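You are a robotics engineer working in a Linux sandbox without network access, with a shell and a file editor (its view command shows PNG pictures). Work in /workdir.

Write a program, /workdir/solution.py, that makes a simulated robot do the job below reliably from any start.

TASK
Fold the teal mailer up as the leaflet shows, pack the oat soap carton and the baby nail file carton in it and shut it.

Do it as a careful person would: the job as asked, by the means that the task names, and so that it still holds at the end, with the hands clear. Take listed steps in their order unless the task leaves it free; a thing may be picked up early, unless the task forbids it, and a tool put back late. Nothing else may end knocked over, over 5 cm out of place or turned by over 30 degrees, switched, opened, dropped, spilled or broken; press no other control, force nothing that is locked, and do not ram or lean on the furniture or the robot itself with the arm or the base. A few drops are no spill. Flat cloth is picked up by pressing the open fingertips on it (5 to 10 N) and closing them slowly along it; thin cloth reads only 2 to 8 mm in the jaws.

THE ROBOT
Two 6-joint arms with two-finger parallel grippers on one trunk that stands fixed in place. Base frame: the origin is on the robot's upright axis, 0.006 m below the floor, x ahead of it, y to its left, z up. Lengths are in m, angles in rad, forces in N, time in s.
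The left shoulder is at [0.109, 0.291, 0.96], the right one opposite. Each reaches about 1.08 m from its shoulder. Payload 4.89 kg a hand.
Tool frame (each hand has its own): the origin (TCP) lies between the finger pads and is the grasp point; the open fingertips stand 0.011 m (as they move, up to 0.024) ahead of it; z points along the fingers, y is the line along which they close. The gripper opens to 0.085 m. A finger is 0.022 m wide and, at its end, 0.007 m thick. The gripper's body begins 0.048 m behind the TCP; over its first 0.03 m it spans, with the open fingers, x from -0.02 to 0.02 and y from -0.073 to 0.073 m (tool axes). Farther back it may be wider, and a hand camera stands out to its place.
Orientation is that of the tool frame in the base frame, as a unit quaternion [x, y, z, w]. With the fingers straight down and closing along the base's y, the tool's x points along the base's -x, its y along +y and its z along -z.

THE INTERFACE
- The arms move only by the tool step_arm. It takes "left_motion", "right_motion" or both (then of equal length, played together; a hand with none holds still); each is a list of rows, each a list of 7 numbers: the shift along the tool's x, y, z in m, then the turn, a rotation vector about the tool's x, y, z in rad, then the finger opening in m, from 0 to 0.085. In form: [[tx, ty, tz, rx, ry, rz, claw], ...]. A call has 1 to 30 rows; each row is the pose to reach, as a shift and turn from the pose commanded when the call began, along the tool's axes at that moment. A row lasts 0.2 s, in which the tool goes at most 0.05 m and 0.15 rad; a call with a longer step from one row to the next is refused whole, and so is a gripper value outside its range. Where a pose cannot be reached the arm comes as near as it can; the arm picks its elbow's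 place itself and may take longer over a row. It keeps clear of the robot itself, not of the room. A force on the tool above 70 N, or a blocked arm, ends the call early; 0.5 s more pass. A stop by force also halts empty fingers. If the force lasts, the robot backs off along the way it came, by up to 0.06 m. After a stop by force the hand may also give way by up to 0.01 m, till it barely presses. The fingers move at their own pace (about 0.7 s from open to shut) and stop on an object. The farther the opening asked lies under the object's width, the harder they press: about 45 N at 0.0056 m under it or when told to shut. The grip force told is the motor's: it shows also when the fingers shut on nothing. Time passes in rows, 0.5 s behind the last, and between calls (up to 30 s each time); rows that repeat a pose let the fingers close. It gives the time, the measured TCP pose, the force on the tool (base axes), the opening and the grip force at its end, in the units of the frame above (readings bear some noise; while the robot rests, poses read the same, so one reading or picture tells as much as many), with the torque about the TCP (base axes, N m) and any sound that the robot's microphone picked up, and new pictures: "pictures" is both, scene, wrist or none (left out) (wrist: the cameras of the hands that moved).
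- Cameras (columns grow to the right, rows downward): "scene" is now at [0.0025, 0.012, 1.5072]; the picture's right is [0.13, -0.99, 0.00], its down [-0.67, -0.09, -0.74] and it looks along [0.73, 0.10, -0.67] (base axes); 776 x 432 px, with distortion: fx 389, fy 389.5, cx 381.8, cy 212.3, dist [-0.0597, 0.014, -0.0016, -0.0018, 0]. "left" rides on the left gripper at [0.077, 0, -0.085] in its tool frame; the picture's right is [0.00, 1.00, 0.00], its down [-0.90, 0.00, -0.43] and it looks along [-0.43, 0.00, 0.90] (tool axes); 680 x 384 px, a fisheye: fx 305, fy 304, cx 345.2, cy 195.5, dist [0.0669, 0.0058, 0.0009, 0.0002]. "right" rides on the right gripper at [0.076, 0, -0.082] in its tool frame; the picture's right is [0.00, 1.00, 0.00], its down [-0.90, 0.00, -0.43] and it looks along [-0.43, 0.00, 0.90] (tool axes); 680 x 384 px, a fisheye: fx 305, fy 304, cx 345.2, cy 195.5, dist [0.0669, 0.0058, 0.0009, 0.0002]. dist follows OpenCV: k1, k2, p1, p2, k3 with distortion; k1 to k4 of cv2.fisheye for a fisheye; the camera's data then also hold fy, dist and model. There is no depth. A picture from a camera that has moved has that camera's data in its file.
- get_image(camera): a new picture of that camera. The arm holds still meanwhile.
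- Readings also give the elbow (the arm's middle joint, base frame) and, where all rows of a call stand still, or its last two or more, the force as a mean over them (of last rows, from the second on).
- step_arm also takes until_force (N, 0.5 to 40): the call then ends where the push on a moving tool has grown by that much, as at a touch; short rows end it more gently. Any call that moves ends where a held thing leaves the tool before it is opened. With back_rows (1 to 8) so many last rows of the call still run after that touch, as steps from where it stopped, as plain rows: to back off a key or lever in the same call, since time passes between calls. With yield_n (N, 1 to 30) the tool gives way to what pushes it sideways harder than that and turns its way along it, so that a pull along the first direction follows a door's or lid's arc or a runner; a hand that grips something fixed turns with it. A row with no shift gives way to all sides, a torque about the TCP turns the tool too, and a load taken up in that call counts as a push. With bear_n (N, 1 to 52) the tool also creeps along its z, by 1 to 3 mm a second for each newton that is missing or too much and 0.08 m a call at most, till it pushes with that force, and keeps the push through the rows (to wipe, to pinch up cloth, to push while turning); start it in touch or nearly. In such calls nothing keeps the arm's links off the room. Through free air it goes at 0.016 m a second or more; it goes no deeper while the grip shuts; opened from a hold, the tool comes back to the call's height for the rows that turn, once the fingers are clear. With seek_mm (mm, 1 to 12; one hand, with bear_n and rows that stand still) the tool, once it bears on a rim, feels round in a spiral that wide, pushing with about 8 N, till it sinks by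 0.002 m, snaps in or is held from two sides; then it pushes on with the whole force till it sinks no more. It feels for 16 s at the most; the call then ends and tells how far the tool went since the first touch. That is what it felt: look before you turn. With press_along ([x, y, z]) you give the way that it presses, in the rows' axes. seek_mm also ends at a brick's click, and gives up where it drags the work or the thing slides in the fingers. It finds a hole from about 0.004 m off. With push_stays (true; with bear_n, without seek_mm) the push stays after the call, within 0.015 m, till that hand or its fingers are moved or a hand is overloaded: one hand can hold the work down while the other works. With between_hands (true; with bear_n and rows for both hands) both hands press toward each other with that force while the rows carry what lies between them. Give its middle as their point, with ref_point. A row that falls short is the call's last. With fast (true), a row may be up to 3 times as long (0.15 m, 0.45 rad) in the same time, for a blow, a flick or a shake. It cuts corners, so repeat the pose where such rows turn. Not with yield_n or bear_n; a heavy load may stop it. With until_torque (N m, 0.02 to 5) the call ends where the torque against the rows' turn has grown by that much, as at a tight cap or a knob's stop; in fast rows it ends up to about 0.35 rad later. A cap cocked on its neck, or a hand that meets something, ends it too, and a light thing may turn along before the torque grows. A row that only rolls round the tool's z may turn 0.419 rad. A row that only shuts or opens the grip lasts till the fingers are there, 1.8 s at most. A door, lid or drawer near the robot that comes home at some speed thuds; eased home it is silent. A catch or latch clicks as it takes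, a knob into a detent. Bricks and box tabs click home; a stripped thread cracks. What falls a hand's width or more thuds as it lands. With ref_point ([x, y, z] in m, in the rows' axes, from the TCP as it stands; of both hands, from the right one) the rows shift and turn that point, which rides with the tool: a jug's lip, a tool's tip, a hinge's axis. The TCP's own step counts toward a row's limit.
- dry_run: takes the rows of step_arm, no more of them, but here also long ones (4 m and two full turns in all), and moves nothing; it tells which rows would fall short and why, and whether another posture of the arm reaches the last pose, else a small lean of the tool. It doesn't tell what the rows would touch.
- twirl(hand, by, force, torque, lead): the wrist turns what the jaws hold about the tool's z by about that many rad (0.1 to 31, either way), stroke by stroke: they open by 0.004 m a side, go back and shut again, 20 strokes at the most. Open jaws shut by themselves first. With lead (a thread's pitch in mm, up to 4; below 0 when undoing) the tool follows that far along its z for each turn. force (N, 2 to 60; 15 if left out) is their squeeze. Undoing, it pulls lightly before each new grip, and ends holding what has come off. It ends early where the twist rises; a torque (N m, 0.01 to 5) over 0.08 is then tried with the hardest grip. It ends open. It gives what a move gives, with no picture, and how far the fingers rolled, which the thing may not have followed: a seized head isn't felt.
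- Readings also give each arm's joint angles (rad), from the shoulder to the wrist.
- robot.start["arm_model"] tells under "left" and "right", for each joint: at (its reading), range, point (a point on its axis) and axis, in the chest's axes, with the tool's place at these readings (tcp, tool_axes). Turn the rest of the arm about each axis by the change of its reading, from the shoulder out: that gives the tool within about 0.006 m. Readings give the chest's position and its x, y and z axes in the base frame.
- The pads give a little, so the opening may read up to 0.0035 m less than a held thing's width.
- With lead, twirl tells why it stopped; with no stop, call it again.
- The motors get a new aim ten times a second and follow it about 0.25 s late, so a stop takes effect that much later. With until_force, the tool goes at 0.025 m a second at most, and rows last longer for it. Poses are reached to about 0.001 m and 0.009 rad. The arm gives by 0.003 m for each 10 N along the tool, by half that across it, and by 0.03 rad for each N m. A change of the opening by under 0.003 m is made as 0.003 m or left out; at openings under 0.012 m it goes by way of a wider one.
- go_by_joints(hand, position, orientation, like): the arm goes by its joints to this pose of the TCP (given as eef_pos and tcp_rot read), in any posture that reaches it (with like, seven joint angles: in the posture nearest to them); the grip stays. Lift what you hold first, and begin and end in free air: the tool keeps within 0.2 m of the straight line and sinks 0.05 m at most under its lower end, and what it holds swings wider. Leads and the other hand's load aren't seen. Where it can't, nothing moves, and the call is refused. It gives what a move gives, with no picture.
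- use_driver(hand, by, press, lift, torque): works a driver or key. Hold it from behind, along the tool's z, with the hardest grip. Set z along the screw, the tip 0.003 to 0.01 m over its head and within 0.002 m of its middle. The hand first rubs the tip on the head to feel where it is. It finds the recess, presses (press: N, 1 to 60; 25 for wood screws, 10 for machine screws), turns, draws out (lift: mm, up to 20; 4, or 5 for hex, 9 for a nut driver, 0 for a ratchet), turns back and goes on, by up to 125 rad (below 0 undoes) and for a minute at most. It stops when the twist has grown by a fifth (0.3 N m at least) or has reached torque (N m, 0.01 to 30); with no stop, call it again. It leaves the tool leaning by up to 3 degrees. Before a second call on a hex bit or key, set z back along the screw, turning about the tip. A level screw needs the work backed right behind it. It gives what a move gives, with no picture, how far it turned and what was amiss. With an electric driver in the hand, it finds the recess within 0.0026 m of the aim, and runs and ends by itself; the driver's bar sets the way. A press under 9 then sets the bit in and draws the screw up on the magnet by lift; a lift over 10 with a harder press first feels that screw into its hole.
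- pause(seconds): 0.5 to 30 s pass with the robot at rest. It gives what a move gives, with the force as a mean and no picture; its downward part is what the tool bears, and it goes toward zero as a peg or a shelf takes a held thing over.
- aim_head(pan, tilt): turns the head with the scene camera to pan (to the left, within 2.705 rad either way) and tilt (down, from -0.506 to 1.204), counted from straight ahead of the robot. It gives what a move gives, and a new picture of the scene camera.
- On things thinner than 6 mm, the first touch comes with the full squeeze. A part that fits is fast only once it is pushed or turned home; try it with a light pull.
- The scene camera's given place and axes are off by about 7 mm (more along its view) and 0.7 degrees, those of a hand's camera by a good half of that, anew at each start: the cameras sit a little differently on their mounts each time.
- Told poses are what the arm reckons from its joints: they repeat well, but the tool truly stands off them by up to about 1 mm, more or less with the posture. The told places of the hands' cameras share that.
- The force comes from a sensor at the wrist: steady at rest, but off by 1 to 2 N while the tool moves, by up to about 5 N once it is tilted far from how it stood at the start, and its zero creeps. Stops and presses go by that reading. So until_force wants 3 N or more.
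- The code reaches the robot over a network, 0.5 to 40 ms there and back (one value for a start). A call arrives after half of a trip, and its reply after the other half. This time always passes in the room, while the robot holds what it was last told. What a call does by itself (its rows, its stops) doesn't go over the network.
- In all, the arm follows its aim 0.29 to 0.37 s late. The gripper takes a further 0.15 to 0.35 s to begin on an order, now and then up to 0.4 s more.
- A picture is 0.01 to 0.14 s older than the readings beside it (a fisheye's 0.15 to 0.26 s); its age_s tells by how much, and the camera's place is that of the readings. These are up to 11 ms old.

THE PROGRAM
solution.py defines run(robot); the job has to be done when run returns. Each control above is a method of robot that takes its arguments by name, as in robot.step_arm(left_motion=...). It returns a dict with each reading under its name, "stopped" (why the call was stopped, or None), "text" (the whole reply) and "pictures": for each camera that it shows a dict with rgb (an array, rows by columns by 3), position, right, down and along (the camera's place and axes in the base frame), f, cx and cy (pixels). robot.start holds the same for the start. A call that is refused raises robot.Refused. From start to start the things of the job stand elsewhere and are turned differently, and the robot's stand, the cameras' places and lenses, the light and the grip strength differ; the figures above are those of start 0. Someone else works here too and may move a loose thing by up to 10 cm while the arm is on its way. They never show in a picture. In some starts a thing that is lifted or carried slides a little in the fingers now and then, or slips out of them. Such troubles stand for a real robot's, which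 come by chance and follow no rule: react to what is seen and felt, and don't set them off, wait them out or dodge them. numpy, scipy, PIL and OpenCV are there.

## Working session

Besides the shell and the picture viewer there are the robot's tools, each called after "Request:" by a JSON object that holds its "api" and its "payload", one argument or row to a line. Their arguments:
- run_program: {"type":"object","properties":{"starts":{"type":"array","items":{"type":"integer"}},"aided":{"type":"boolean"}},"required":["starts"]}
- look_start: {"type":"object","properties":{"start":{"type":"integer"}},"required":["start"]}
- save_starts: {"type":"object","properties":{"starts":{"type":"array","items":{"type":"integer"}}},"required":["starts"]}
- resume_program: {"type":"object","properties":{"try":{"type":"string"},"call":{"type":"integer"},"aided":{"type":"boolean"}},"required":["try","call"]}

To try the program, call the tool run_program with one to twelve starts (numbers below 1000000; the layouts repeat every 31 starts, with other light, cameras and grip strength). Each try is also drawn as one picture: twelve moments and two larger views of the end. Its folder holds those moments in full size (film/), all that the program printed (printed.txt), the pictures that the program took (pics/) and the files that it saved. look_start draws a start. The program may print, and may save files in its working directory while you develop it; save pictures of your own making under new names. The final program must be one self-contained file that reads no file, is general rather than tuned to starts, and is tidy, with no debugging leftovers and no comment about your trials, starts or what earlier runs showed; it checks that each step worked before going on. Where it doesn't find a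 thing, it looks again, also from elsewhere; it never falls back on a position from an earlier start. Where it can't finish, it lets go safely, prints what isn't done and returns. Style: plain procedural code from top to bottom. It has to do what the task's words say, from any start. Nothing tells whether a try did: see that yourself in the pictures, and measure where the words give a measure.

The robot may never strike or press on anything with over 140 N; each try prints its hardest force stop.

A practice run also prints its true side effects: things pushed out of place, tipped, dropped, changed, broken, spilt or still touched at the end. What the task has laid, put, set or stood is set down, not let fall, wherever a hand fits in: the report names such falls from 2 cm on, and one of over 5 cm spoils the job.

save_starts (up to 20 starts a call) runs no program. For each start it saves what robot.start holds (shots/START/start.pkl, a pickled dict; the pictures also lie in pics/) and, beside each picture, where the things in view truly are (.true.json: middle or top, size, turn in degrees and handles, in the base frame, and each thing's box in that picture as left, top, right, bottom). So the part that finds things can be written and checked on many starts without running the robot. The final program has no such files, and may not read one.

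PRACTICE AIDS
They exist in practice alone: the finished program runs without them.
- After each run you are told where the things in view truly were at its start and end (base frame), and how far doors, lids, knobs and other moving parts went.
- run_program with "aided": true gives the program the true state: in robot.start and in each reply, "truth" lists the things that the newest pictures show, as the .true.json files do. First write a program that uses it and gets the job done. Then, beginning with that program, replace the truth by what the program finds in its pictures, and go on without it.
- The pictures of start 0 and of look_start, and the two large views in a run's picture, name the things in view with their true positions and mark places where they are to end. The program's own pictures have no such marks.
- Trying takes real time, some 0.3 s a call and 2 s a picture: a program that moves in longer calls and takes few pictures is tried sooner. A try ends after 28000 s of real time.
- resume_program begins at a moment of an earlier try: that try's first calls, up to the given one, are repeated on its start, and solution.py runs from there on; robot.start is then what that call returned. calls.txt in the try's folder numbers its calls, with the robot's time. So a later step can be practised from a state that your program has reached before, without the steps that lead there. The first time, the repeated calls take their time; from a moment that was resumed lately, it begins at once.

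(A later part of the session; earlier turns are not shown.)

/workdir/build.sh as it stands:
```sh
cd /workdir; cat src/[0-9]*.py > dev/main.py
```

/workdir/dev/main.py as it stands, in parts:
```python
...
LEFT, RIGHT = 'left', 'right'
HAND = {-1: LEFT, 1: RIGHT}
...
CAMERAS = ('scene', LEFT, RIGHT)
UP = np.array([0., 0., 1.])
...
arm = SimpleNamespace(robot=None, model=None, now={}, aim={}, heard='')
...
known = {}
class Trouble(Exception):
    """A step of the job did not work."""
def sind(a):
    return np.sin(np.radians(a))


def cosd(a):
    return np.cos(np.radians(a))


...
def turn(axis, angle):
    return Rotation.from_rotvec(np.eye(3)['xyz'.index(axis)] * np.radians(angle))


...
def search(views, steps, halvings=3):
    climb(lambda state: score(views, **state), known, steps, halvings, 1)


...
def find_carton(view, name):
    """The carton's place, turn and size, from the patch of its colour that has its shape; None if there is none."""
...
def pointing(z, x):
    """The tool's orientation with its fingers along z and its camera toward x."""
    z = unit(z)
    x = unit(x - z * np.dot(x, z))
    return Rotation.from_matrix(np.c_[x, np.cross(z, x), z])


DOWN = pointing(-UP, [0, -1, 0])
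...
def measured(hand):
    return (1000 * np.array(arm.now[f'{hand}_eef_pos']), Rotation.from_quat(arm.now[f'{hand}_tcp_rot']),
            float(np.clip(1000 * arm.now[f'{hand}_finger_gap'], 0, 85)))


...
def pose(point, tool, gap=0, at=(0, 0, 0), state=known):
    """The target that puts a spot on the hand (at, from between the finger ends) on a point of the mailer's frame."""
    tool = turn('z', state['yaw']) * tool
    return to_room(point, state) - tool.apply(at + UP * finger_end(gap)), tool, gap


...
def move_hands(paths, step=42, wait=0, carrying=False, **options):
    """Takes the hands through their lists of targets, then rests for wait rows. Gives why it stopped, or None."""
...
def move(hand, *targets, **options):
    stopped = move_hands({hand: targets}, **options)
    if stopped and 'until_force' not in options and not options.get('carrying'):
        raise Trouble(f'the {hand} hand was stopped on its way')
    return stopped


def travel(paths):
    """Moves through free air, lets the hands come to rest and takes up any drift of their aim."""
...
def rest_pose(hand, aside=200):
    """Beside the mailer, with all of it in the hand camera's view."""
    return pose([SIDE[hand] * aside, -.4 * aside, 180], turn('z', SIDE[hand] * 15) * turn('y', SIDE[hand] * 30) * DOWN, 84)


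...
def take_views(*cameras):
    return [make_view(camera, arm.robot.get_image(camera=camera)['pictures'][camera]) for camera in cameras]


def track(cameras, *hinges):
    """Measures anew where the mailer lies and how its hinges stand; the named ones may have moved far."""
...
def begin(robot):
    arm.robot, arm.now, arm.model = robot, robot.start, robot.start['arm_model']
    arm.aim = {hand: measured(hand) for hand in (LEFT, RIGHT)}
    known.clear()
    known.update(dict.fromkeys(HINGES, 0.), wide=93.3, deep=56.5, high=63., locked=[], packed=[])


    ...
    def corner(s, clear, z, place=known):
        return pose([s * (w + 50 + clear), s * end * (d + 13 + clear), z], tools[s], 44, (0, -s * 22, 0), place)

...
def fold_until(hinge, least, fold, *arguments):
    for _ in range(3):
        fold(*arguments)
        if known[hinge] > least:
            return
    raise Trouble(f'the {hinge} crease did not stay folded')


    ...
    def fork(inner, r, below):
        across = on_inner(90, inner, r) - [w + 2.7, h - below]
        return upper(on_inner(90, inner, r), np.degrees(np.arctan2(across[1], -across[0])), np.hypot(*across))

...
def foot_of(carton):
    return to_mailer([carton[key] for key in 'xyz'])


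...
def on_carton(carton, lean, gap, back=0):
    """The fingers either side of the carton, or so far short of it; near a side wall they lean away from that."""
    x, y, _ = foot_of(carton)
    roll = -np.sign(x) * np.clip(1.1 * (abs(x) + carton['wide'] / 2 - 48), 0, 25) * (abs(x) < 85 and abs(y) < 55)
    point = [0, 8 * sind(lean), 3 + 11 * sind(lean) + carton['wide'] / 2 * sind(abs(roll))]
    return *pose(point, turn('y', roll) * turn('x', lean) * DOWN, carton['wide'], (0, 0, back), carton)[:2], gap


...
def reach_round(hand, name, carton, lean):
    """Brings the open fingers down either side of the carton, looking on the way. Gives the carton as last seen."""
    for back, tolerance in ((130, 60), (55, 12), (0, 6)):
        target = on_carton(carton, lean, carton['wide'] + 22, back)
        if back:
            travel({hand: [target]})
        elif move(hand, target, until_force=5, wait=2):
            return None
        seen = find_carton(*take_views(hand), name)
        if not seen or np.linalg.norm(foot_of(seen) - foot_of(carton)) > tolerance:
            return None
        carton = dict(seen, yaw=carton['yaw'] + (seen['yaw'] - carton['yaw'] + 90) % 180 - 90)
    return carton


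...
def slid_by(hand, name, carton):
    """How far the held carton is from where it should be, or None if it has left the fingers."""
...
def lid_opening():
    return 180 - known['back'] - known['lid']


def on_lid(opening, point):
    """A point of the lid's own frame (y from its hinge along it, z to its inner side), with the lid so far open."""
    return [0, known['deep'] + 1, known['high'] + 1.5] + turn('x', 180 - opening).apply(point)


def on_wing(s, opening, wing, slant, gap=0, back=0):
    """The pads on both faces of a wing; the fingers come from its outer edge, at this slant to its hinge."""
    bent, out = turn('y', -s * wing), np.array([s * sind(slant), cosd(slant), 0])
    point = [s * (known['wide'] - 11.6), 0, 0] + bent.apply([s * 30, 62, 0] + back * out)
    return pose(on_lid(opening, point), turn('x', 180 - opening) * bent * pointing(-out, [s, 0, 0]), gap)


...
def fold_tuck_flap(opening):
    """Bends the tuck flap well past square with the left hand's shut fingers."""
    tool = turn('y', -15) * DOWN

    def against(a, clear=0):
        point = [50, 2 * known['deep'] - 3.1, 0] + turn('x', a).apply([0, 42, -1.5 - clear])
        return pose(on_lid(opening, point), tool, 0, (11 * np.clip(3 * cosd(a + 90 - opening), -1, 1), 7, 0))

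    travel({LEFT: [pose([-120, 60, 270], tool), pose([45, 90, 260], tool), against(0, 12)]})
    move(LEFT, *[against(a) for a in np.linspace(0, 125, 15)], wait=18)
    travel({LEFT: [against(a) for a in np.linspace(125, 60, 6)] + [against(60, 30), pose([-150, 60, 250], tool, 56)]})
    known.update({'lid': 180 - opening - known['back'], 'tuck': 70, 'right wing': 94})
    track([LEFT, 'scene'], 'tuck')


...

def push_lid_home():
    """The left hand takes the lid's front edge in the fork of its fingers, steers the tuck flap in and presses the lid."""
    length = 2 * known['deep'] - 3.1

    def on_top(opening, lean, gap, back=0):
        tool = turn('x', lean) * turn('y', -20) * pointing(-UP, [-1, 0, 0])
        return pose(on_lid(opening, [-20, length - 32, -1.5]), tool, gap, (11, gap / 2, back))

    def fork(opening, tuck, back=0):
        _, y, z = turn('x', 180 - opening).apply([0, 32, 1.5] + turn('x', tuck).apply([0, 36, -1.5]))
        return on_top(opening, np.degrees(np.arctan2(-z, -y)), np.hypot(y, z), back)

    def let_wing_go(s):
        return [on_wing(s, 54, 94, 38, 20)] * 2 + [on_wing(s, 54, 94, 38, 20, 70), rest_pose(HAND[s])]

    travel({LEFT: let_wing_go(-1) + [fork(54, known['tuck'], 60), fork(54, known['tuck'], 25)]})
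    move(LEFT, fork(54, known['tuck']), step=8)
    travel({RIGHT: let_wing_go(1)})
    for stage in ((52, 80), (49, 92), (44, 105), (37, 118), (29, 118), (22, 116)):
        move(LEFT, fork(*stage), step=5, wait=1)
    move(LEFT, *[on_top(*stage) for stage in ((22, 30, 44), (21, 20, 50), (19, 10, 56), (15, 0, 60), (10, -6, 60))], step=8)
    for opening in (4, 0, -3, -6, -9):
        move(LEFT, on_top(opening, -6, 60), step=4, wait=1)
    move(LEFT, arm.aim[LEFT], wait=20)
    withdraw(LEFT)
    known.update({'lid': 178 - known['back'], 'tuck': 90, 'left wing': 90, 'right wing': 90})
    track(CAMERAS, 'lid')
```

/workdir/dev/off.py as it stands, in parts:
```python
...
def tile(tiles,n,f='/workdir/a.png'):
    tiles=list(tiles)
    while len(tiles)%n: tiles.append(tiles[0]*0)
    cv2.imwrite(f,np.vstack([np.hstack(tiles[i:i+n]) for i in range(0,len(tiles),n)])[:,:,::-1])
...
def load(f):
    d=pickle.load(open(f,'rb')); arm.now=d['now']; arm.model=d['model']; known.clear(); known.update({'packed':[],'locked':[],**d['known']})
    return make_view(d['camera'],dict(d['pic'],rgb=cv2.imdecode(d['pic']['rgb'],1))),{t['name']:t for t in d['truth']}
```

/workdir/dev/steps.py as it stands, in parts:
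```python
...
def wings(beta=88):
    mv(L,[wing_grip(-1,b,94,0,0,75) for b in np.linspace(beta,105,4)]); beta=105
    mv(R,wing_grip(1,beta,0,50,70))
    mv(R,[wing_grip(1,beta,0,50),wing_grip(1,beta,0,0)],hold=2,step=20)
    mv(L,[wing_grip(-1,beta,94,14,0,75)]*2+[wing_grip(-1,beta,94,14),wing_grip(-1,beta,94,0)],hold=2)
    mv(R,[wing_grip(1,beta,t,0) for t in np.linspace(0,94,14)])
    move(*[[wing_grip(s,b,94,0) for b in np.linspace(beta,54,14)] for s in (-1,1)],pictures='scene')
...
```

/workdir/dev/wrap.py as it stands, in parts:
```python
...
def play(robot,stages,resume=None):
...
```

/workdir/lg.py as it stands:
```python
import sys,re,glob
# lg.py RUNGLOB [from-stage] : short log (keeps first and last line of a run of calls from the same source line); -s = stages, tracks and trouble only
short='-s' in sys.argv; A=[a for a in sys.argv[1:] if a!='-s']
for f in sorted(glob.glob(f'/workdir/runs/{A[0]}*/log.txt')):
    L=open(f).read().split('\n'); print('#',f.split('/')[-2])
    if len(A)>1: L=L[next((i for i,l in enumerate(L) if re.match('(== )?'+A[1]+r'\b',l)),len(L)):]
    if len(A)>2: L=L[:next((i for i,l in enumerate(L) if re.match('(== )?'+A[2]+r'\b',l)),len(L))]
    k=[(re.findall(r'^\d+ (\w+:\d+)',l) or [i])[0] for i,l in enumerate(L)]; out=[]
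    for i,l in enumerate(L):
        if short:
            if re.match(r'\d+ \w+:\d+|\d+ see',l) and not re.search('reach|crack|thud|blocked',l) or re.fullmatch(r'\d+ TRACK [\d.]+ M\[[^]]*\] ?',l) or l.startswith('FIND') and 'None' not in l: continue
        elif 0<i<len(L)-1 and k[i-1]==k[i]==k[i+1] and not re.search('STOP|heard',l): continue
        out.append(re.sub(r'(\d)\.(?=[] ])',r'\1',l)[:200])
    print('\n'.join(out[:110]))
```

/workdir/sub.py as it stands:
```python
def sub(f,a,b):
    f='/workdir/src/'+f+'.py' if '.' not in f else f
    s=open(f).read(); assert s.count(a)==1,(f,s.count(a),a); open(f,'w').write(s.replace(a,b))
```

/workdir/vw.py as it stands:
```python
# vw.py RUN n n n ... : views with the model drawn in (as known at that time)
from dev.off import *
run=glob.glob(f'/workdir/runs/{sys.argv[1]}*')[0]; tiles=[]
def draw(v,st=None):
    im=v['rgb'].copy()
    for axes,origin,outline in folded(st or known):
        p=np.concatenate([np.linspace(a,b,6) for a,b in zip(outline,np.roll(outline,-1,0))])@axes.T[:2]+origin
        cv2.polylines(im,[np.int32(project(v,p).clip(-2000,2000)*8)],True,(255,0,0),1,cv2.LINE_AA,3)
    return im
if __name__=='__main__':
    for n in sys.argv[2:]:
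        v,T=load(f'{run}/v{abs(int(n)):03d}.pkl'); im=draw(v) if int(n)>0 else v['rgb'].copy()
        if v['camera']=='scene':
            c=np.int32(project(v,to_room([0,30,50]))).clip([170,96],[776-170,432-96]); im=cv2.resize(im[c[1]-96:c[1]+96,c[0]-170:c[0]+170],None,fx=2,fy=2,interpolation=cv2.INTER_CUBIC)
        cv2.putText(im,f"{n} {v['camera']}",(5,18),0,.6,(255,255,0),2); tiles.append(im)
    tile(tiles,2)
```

```bash
cd /workdir && python - <<'E'
s=open('src/80_lid.py').read()
a=s.index('def on_wing'); b=s.index('def push_lid_home')
s=s[:a]+'''def on_wing(s, opening, wing, gap=0, back=0):
    """The pads on both faces of a wing; the fingers come slantwise over its outer corner."""
    bent, out = turn('y', -s * wing), np.array([s * sind(38), cosd(38), 0])
    point = [s * (known['wide'] - 11.6), 0, 0] + bent.apply([s * 30, 62, 0] + back * out)
    return pose(on_lid(opening, point), turn('x', 180 - opening) * bent * pointing(-out, [s, 0, 0]), gap)


def pinch_wing(s):
    hand, wing = HAND[s], f'{HAND[s]} wing'

    def astride(gap, back=0):
        return on_wing(s, lid_opening(), max(known[wing], 12), gap, back)

    for _ in range(3):
        travel({hand: [astride(64, 70)]})
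        track([hand, 'scene'], wing)
        move(hand, astride(64, 60), *[astride(gap) for gap in (64, 44, 26, 12, 0)], step=20, wait=3)
        if 1 < measured(hand)[2] < 6:
            known[wing] = max(known[wing], 12)
            return
        travel({hand: [astride(64)] * 2})
    raise Trouble(f'the {wing} could not be pinched')


def let_wing_go(s):
    stance = s, lid_opening(), known[f'{HAND[s]} wing'], 20
    travel({HAND[s]: [on_wing(*stance)] * 2 + [on_wing(*stance, 70)]})


def swing_lid(opening, wings):
    """Swings the lid by the held wings, {side: angle}, and bends them to these angles on the way."""
    paths = {HAND[s]: [on_wing(s, *angles) for angles in np.linspace(
        (lid_opening(), known[f'{HAND[s]} wing']), (opening, wing), 14)] for s, wing in wings.items()}
    if move_hands(paths, wait=2):
        raise Trouble('the lid could not be swung')
    known.update({f'{HAND[s]} wing': wing for s, wing in wings.items()}, lid=180 - opening - known['back'])


def fold_tuck_flap():
    """Bends the tuck flap well past square with the left hand's shut fingers."""
    tool, opening = turn('y', -15) * DOWN, lid_opening()

    def against(a, clear=0):
        point = [50, 2 * known['deep'] - 3.1, 0] + turn('x', a).apply([0, 42, -1.5 - clear])
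        return pose(on_lid(opening, point), tool, 0, (11 * np.clip(3 * cosd(a + 90 - opening), -1, 1), 7, 0))

    travel({LEFT: [pose([-130, 60, 265], tool), pose([45, 85, 255], tool), against(0, 12)]})
    move(LEFT, *[against(a) for a in np.linspace(0, 130, 15)], wait=18)
    travel({LEFT: [against(a) for a in np.linspace(130, 60, 6)] + [against(60, 30), pose([-170, 30, 235], tool, 64)]})
    known['tuck'] = 70
    track([LEFT, 'scene'], 'tuck')


def fold_lid_flaps():
    """Folds the tuck flap and both wings, and lowers the lid by its wings until they are inside the side walls."""
    track(CAMERAS, 'lid', 'left wing')
    pinch_wing(-1)
    swing_lid(90, {-1: known['left wing']})
    pinch_wing(1)
    let_wing_go(-1)
    fold_until('tuck', 55, fold_tuck_flap)
    pinch_wing(-1)
    swing_lid(100, {-1: 94, 1: 94})
    swing_lid(54, {-1: 94, 1: 94})


'''+s[b:]
open('src/80_lid.py','w').write(s)
from sub import sub
sub('80_lid','''    def let_wing_go(s):
        return [on_wing(s, 54, 94, 38, 20)] * 2 + [on_wing(s, 54, 94, 38, 20, 70), rest_pose(HAND[s])]

    travel({LEFT: let_wing_go(-1) + [fork(54, known['tuck'], 60), fork(54, known['tuck'], 25)]})
    move(LEFT, fork(54, known['tuck']), step=8)
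    travel({RIGHT: let_wing_go(1)})
''','''    let_wing_go(-1)
    travel({LEFT: [rest_pose(LEFT)]})
    track([LEFT, 'scene'], 'tuck')
    travel({LEFT: [fork(lid_opening(), known['tuck'], back) for back in (60, 25)]})
    move(LEFT, fork(lid_opening(), known['tuck']), step=8)
    let_wing_go(1)
    travel({RIGHT: [rest_pose(RIGHT)]})
''')
sub('70_pack','''    for back, tolerance in ((130, 60), (55, 12), (0, 6)):
        target = on_carton(carton, lean, carton['wide'] + 22, back)
        if back:
            travel({hand: [target]})
        elif move(hand, target, until_force=5, wait=2):
            return None
        seen = find_carton(*take_views(hand), name)
        if not seen or np.linalg.norm(foot_of(seen) - foot_of(carton)) > tolerance:
            return None
        carton = dict(seen, yaw=carton['yaw'] + (seen['yaw'] - carton['yaw'] + 90) % 180 - 90)
    return carton
''','''    for back, tolerance in ((130, 60), (55, 12)):
        travel({hand: [on_carton(carton, lean, carton['wide'] + 22, back)]})
        seen = find_carton(*take_views(hand), name)
        if not seen or np.linalg.norm(foot_of(seen) - foot_of(carton)) > tolerance:
            return None
        carton = dict(seen, yaw=carton['yaw'] + (seen['yaw'] - carton['yaw'] + 90) % 180 - 90)
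    if move(hand, on_carton(carton, lean, carton['wide'] + 22), until_force=5, wait=2):
        return None
    slide = slid_by(hand, name, carton)
    return carton if slide is not None and np.hypot(*slide[:2]) < 8 else None
''')
E
sh build.sh; cat > solution.py <<'E'
import sys; sys.path.insert(0,'/workdir/dev')
from wrap import *
from main import *
def run(robot):
    play(robot,[('flaps',fold_lid_flaps),('home',push_lid_home)],('049_start30',294))
E
tail -3 runs/049_start30/calls.txt; head -3 runs/049_start30/calls.txt
```

```text
310 555.3 s get_image
311 555.3 s get_image
312 555.4 s get_image
1 3.6 s step_arm
2 3.6 s get_image
3 10.8 s step_arm
```

Request:
{"api": "resume_program", "payload": {
  "try": "049_start30",
  "call": 294,
  "aided": true
}}

```text
start 30: the program crashed; ended at 525 s after 0 calls; force stops 0; side effects: none; picture: runs/050_start30/film.png
truly, at the start (base frame, m): teal mailer middle [0.729, 0.426, 0.733], turned -107.0 degrees; oat soap carton middle [0.897, 0.058, 0.746], turned 140.0 degrees; teal mailer inside top [0.733, 0.425, 0.735], turned -107.0 degrees; baby nail file carton middle [0.827, 0.117, 0.744], turned 140.0 degrees; teal mailer right front ear middle [0.612, 0.343, 0.733], turned to -0.0 degrees (shut 90.0, open 0.0); teal mailer front wall middle [0.645, 0.453, 0.733], turned to -0.0 degrees (shut 90.0, open 0.0); teal mailer right outer wall middle [0.692, 0.307, 0.733], turned to 0.0 degrees (shut 90.0, open 0.0); teal mailer right wall top middle [0.681, 0.274, 0.733], turned to -0.0 degrees (shut 90.0, open 0.0); teal mailer right inner wall middle [0.671, 0.241, 0.733], turned to -0.0 degrees (shut 90.0, open 0.0); teal mailer left front ear middle [0.68, 0.562, 0.733], turned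 to -0.0 degrees (shut 90.0, open 0.0); gift tray middle [0.862, 0.087, 0.736], turned 140.0 degrees
truly, at the end (base frame, m): teal mailer middle [0.671, 0.353, 0.733], turned -84.0 degrees; oat soap carton middle [0.672, 0.327, 0.745], turned 96.0 degrees; teal mailer inside top [0.675, 0.353, 0.735], turned -84.0 degrees; baby nail file carton middle [0.671, 0.387, 0.743], turned 96.0 degrees; teal mailer right wall top middle [0.68, 0.263, 0.797], turned to 80.6 degrees (shut 90.0, open 0.0); teal mailer left wall top middle [0.662, 0.443, 0.796], turned to 85.1 degrees (shut 90.0, open 0.0); teal mailer left lid wing middle [0.74, 0.463, 0.848], turned to 28.4 degrees (shut 90.0, open 0.0); teal mailer right outer wall middle [0.68, 0.26, 0.765], turned to 89.6 degrees (shut 90.0, open 0.0); teal mailer left outer wall middle [0.661, 0.446, 0.765], turned to 89.6 degrees (shut 90.0, open 0.0); teal mailer right lid wing middle [0.769, 0.257, 0.842], turned to 0.0 degrees (shut 90.0, open 0.0); teal mailer right inner wall middle [0.679, 0.267, 0.766], turned to 98.6 degrees (shut 90.0, open 0.0); teal mailer left inner wall middle [0.662, 0.439, 0.766], turned to 94.2 degrees (shut 90.0, open 0.0); teal mailer front wall middle [0.614, 0.347, 0.764], turned to 88.9 degrees (shut 90.0, open 0.0); teal mailer lid middle [0.759, 0.362, 0.842], turned to -32.5 degrees (shut 90.0, open 0.0); teal mailer back wall middle [0.728, 0.359, 0.765], turned to 88.7 degrees (shut 90.0, open 0.0); teal mailer tuck flap middle [0.804, 0.366, 0.91], turned to 0.0 degrees (shut 90.0, open 0.0)
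truly, parts that move: teal mailer right front ear turns from 90 (shut) to 0 (open) degrees: -0 at the start, -0 to -0 on the way, -0 at the end; teal mailer front wall turns from 90 (shut) to 0 (open) degrees: -0 at the start, -0 to 88.9 on the way, 88.9 at the end; teal mailer right outer wall turns from 90 (shut) to 0 (open) degrees: 0 at the start, 0 to 89.6 on the way, 89.6 at the end; teal mailer right wall top turns from 90 (shut) to 0 (open) degrees: -0 at the start, -0 to 80.6 on the way, 80.6 at the end; teal mailer right inner wall turns from 90 (shut) to 0 (open) degrees: -0 at the start, -0 to 98.6 on the way, 98.6 at the end; teal mailer left front ear turns from 90 (shut) to 0 (open) degrees: -0 at the start, -0 to -0 on the way, -0 at the end; teal mailer left wall top turns from 90 (shut) to 0 (open) degrees: 85.1 at the start, 85.1 to 85.1 on the way, 85.1 at the end; teal mailer left lid wing turns from 90 (shut) to 0 (open) degrees: 28.4 at the start, 28.4 to 28.4 on the way, 28.4 at the end
Traceback (most recent call last):
  File "solution.py", line 5, in run
    play(robot,[('flaps',fold_lid_flaps),('home',push_lid_home)],('049_start30',294))
    ~~~~^^^^^^^^^^^^^^^^^^^^^^^^^^^^^^^^^^^^^^^^^^^^^^^^^^^^^^^^^^^^^^^^^^^^^^^^^^^^^
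  File "/workdir/dev/wrap.py", line 49, in play
    px.n,k,arm.aim,arm.model,st=pickle.load(open(f'/workdir/runs/{resume[0]}/s{resume[1]:03d}.pkl','rb')); known.clear(); known.update({'packed':[],**k}); known.setdefault('locked',[h for h in m.HINGES[4:] if 'wing' not in h]*(known['right top']>45)); known.update(dict.fromkeys(known['locked'],90)); arm.robot=px; px.start=st; arm.now={**st,**robot.start}
                                                                                                                                                                                     ~~~~~~~~~~~~~~~~~~~~~~~~~~~~~~~~~~~~~~~~~~~~^^~~~~~~~~~~~~~~~~~~~~~~
TypeError: can't multiply sequence by non-int of type 'numpy.bool'
```

```bash
cd /workdir && python lg.py 050
```

```text
(no output)
```

```bash
cd /workdir && sed -i "s/\*(known\['right top'\]>45)/*int(known['right top']>45)/" dev/wrap.py
```

```text
(no output)
```

Request:
{"api": "resume_program", "payload": {
  "try": "049_start30",
  "call": 294,
  "aided": true
}}

```text
start 30: the program ran to its end; ended at 615 s after 51 calls; force stops 0; side effects: none; picture: runs/051_start30/film.png
truly, at the start (base frame, m): teal mailer middle [0.729, 0.426, 0.733], turned -107.0 degrees; oat soap carton middle [0.897, 0.058, 0.746], turned 140.0 degrees; teal mailer inside top [0.733, 0.425, 0.735], turned -107.0 degrees; baby nail file carton middle [0.827, 0.117, 0.744], turned 140.0 degrees; teal mailer right front ear middle [0.612, 0.343, 0.733], turned to -0.0 degrees (shut 90.0, open 0.0); teal mailer front wall middle [0.645, 0.453, 0.733], turned to -0.0 degrees (shut 90.0, open 0.0); teal mailer right outer wall middle [0.692, 0.307, 0.733], turned to 0.0 degrees (shut 90.0, open 0.0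); teal mailer right wall top middle [0.681, 0.274, 0.733], turned to -0.0 degrees (shut 90.0, open 0.0); teal mailer right inner wall middle [0.671, 0.241, 0.733], turned to -0.0 degrees (shut 90.0, open 0.0); teal mailer left front ear middle [0.68, 0.562, 0.733], turned to -0.0 degrees (shut 90.0, open 0.0); gift tray middle [0.862, 0.087, 0.736], turned 140.0 degrees
truly, at the end (base frame, m): teal mailer left wall top middle [0.67, 0.44, 0.796], turned to 84.9 degrees (shut 90.0, open 0.0); teal mailer right wall top middle [0.705, 0.263, 0.797], turned to 80.5 degrees (shut 90.0, open 0.0); teal mailer left outer wall middle [0.669, 0.443, 0.765], turned to 89.6 degrees (shut 90.0, open 0.0); teal mailer right outer wall middle [0.705, 0.259, 0.765], turned to 89.6 degrees (shut 90.0, open 0.0); teal mailer left lid wing middle [0.672, 0.432, 0.771], turned to 89.0 degrees (shut 90.0, open 0.0); teal mailer right lid wing middle [0.704, 0.27, 0.771], turned to 89.0 degrees (shut 90.0, open 0.0); teal mailer left inner wall middle [0.671, 0.436, 0.766], turned to 94.5 degrees (shut 90.0, open 0.0); teal mailer right inner wall middle [0.704, 0.266, 0.766], turned to 98.8 degrees (shut 90.0, open 0.0); teal mailer lid middle [0.688, 0.351, 0.794], turned to 91.2 degrees (shut 90.0, open 0.0); teal mailer front wall middle [0.631, 0.34, 0.764], turned to 89.2 degrees (shut 90.0, open 0.0); gift tray middle [0.862, 0.087, 0.736], turned 140.0 degrees
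truly, parts that move: teal mailer right front ear turns from 90 (shut) to 0 (open) degrees: -0 at the start, -0 to 89.5 on the way, 89.5 at the end; teal mailer front wall turns from 90 (shut) to 0 (open) degrees: -0 at the start, -0 to 89.5 on the way, 89.2 at the end; teal mailer right outer wall turns from 90 (shut) to 0 (open) degrees: 0 at the start, 0 to 89.6 on the way, 89.6 at the end; teal mailer right wall top turns from 90 (shut) to 0 (open) degrees: -0 at the start, -0 to 80.6 on the way, 80.5 at the end; teal mailer right inner wall turns from 90 (shut) to 0 (open) degrees: -0 at the start, -0 to 98.8 on the way, 98.8 at the end; teal mailer left front ear turns from 90 (shut) to 0 (open) degrees: -0 at the start, -0 to 89.5 on the way, 89.5 at the end; teal mailer left wall top turns from 90 (shut) to 0 (open) degrees: 85.1 at the start, 84.9 to 85.1 on the way, 84.9 at the end; teal mailer left lid wing turns from 90 (shut) to 0 (open) degrees: 28.4 at the start, 28.4 to 94.3 on the way, 89 at the end
```

```bash
cd /workdir && python lg.py 051
```

```text
# 051_start30
== flaps @294 t=525 real=0
295 see M[1.3 -1.2 -1.2 0.2 0 ] rt=81 lt=85 lw=28 ro=90 lo=90 ri=99 li=94 front=89 lid=-32 back=89
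297 TRACK 0.8 M[0.4 -1 -1.2 0.3 0 ] lt 90/85 li 90/94 rt 90/81 ri 90/99
298 pinch_wing:1220 l[-144.5 94 181.8] F[0 1.8 0.3] g64.8/0.1 
299 see rfe=90 rbe=90
300 TRACK 0.72 M[0.8 -1.8 -1.2 0.3 0 ] lt 90/85 li 90/94 lw 39/28 rt 90/81 ri 90/99
301 pinch_wing:1222 l[-105 76.6 126.5] F[1.3 1 0.6] g3.2/48.7 M[0.9 0.2 -1.2 1.3 0 ] lw=38
302 swing_lid:1239 l[-105.6 38.8 127.4] F[0.3 0.8 4.1] g2.8/49.4 M[2.7 8.1 -0.2 4.3 0 ] soap[28.9 8.5 13.3 4.3 0 ] file[-31.3 9.4 10.3 4.3 0 ] lw=35 lid=0
303 pinch_wing:1220 r[152.7 42.2 181.6] F[0.1 0.9 -0.7] g64.0/0.0 
304 see lbe=90 lfe=90
305 TRACK 0.78 M[1.7 -1.6 -0.2 0.1 0 ] lt 90/85 li 90/94 rt 90/81
306 pinch_wing:1222 r[111 49.4 126.1] F[-0.8 0.2 -1 ] g2.8/49.7 M[2.9 -0.8 -0.2 0.1 0 ] rw=12
307 let_wing_go:1232 l[-140.3 11.9 180.6] F[0.8 0.9 0.3] g19.9/0.2 M[3.1 0.2 -0.2 0.1 0 ] lw=33
308 fold_tuck_flap:1252 l[56.6 78.6 218.7] F[0.5 1.1 0.1] g0.0/44.4 
309 fold_tuck_flap:1253 l[56.7 11.6 150.7] F[-0.1 0.1 4.1] g0.0/44.6 M[2.1 0.3 -1.2 0.1 0 ] tuck=127
310 fold_tuck_flap:1253 l[56.7 11.5 150.7] F[-0.1 0 3.9] g0.0/44.3 
311 fold_tuck_flap:1254 l[-170.4 29.8 234.6] F[0.2 0.8 0.1] g64.0/0.0 M[3.1 0.2 -0.2 0.1 0 ] tuck=74
313 TRACK 0.75 M[0.3 -1.1 -0.2 -0.4 0 ] lid 5/0 lt 90/85 rt 90/81 ri 90/99
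314 pinch_wing:1220 l[-143.3 12.1 179.1] F[1.1 1.4 0.4] g64.0/0.0 
316 TRACK 0.78 M[-0.8 -1.9 -0.2 -1.4 0 ] lt 90/85 li 90/94 lw 29/33 rt 90/81 ri 90/99
317 pinch_wing:1222 l[-107.3 41.6 125.9] F[1.5 0.8 0.2] g3.2/49.4 M[-1.8 -1.7 -0.2 -1.4 0 ] lw=31
318 swing_lid:1239 l[-79.5 39 130.8] F[-0.1 -0.1 0.6] g2.8/49.3 r[79.9 38.2 130.3] F[-1.2 0.3 -1.9] g2.8/49.6 M[0.8 0.9 -0.2 -0.4 0 ] soap[26.6 -2.3 12.3 0.6 0 ] rw=94 lw=94 lid=-12
319 swing_lid:1239 l[-79.4 -3.1 97.8] F[-0.2 0.2 2.8] g3.2/48.9 r[79.8 -3.4 96.8] F[-0.4 -0.6 1.1] g2.8/49.6 M[-0 2 -1.2 -0.4 0 ] file[-33.4 3.7 10.3 0.6 0 ] lid=35
== home @319 t=574 real=139
320 let_wing_go:1232 l[-76.7 -69.8 116.6] F[0.6 -0.8 0.2] g19.9/0.0 lw=87
321 push_lid_home:1285 l[-199.4 -80.9 180.2] F[0.4 1.1 0.1] g84.0/0.1 back=91
323 TRACK 0.83 M[-0.4 -1.4 -1.2 -0 0 ] lt 90/85 li 90/94 rt 90/80 ri 90/99
324 push_lid_home:1287 l[-18 -7.6 161.8] F[0.2 1.5 -0.2] g56.7/0.0 
325 push_lid_home:1288 l[-9.7 -13 138.9] F[-0.2 1.1 0.3] g56.7/0.0 
326 let_wing_go:1232 r[77.1 -70.8 116.3] F[-0.7 -2.3 0.2] g19.9/0.0 soap[25.9 -2.4 12.3 1 0 ] rw=87
327 push_lid_home:1290 r[200.4 -80 179.9] F[0.7 1.5 -0.8] g84.0/0.0 tuck=77 lid=32
328 push_lid_home:1292 l[-9.5 -15.1 135.8] F[-0.7 2.5 2 ] g54.2/1.0 tuck=85
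333 push_lid_home:1292 l[-9.8 -31.7 86.4] F[1 -1.5 5 ] g37.4/3.0 lid=64
334 push_lid_home:1293 l[-9.8 -48.1 88.4] F[-0 1.8 5.2] g60.5/1.6 tuck=101 lid=75
335 push_lid_home:1295 l[-10 -49.5 80.3] F[0.1 2 4.8] g60.5/1.1 tuck=97 lid=82 rw=89
339 push_lid_home:1295 l[-9.6 -46.5 66.6] F[2.5 5.5 12.3] g61.2/4.2 
340 push_lid_home:1296 l[-9.6 -46.5 66.6] F[2.5 5.3 12.5] g61.2/4.3 
341 lift_off:615 l[-9.8 -49.1 80.7] F[0.1 0.7 -0.2] g60.5/0.1 
342 withdraw:623 l[-200.2 -79.4 180 ] F[0.4 1.2 0.4] g84.3/0.1 
345 TRACK 0.72 M[0 -1.5 -1.2 -0.2 0 ] lt 90/85 li 90/94 rt 90/80 ri 90/99
== END @345 t=615 real=232
```

```bash
cd /workdir && python vw.py 051 -322 -343 -344 -345
```

```text
(no output)
```

View /workdir/a.png

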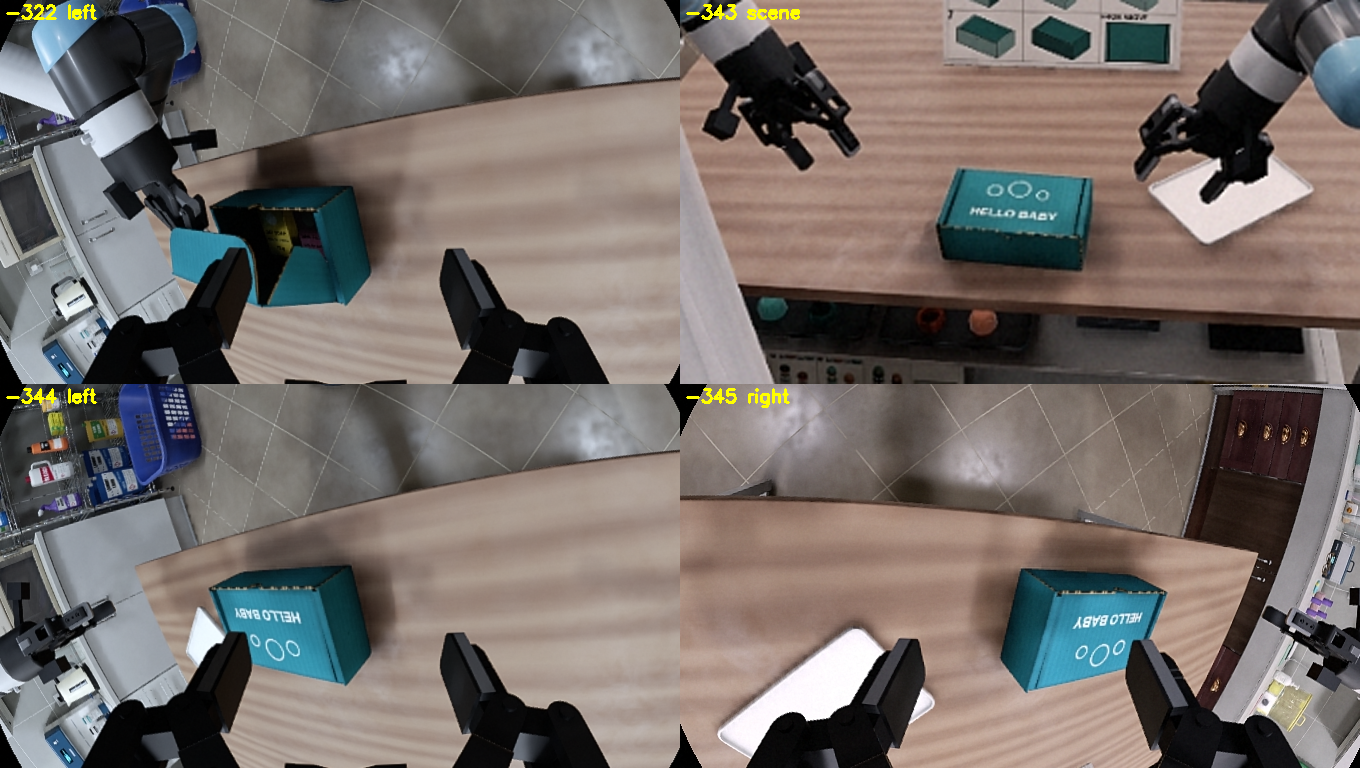

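```bash
cd /workdir; cat > t6.py <<'E'
from vw import *
for run,ns,h in (('051',(299,300),'left wing'),('049',(299,300),'right wing'),('051',(315,316),'left wing'),('051',(304,305),'right wing')):
  for named in ((h,),()):
    vs=[load(f'runs/{run}_start30/v{n}.pkl') for n in ns]; T={**vs[0][1],**vs[1][1]}; vs=[v for v,_ in vs]; k0=dict(known)
    m.take_views=lambda *c:list(vs)
    search(vs,dict(dict.fromkeys(named,12),x=4,y=4,yaw=2),2); a=known[h]; known.update(k0)
    q=track(['left'],*named)
    print(run,named,'%.1f %.1f %.1f'%(k0[h],a,known[h]),T['teal mailer '+h.replace(' ',' lid ')]['now'],q)
    if ns[0]==299 and run=='051' and named: tile([cv2.resize(draw(vs[0],k)[40:300,150:550],None,fx=1.7,fy=1.7) for k in (k0,known)],2)
E
python t6.py 051
```

```text
051 ('left wing',) 29.3 29.3 39.2 28.4 0.7154811715481172
051 () 29.3 29.3 31.3 28.4 0.8089622641509434
049 ('right wing',) 2.5 8.5 8.4 0.0 0.7806841046277666
049 () 2.5 2.5 3.5 0.0 0.8499025341130604
051 ('left wing',) 32.5 32.5 29.0 33.2 0.7797927461139896
051 () 32.5 32.5 30.6 33.2 0.783289817232376
051 ('right wing',) 0.0 0.0 1.5 0.0 0.7763440860215054
051 () 0.0 0.0 0.0 0.0 0.7627118644067796
```

View /workdir/a.png

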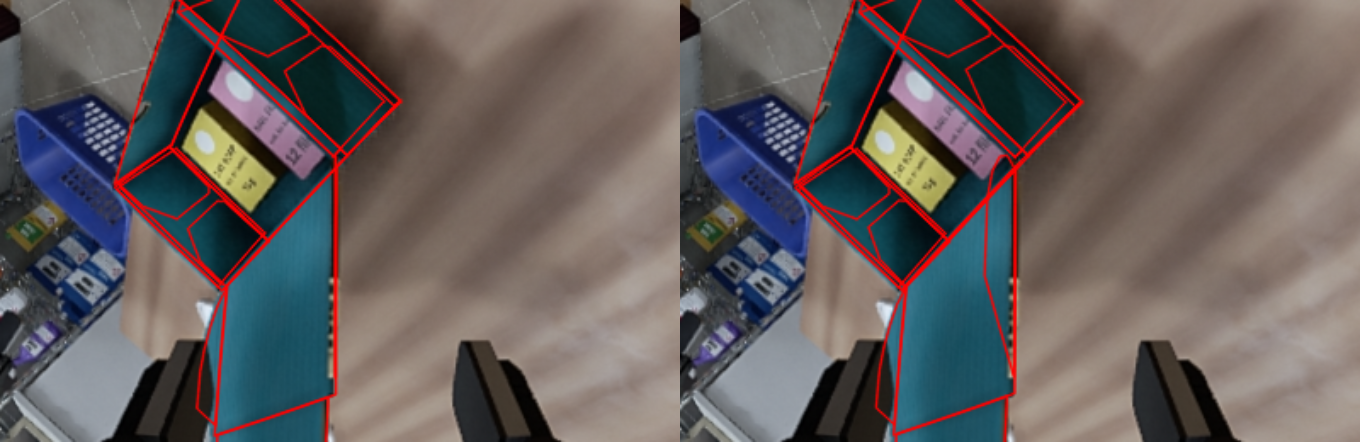

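```bash
cd /workdir && python - <<'E'
from sub import sub
sub('80_lid',"        track([hand, 'scene'], wing)\n","        track([hand, 'scene'])\n")
sub('80_lid',"        travel({hand: [astride(64)] * 2})\n","        travel({hand: [astride(64), astride(64), astride(64, 70), rest_pose(hand)]})\n        track(CAMERAS, 'lid', wing)\n")
E
cat >> src/80_lid.py <<'E'

E
cat > src/90_run.py <<'E'
# ---------------------------------------------------------------- the job

def let_go():
    """Opens each hand a little and backs it off along its fingers."""
    for hand in (LEFT, RIGHT):
        tcp, tool, gap = arm.aim[hand]
        gap = min(84, gap + 15)
        try:
            move_hands({hand: [(tcp, tool, gap)] * 3 + [(tcp + 30 * UP - tool.apply(70 * UP), tool, gap)]}, step=15)
        except arm.robot.Refused as refusal:
            print(f'The {hand} hand could not be backed off: {refusal}')


def run(robot):
    begin(robot)
    steps = [(lay_blank_ready, 'laying the blank ready'),
             (fold_walls_and_ears, 'folding the front and back wall with their ears'),
             (fold_sides, 'rolling and locking the side walls'),
             (pack_cartons, 'packing both cartons'),
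             (fold_lid_flaps, "folding the lid's flaps"),
             (push_lid_home, 'shutting the lid')]
    for index, (step, _) in enumerate(steps):
        try:
            step()
        except (Trouble, robot.Refused) as trouble:
            let_go()
            print(f'Stopped: {trouble}. Not done: {", ".join(words for _, words in steps[index:])}.')
            return
    print('The mailer is folded, packed and shut.')
E
sh build.sh; cat > full.py <<'E'
import sys; sys.path.insert(0,'/workdir/dev')
from wrap import *
from main import *
STAGES=[('place',lay_blank_ready),('walls',fold_walls_and_ears),('sides',fold_sides),('pack',pack_cartons),('flaps',fold_lid_flaps),('home',push_lid_home)]
def run(robot):
    play(robot,STAGES)
E
cp full.py solution.py
```

```text
(no output)
```

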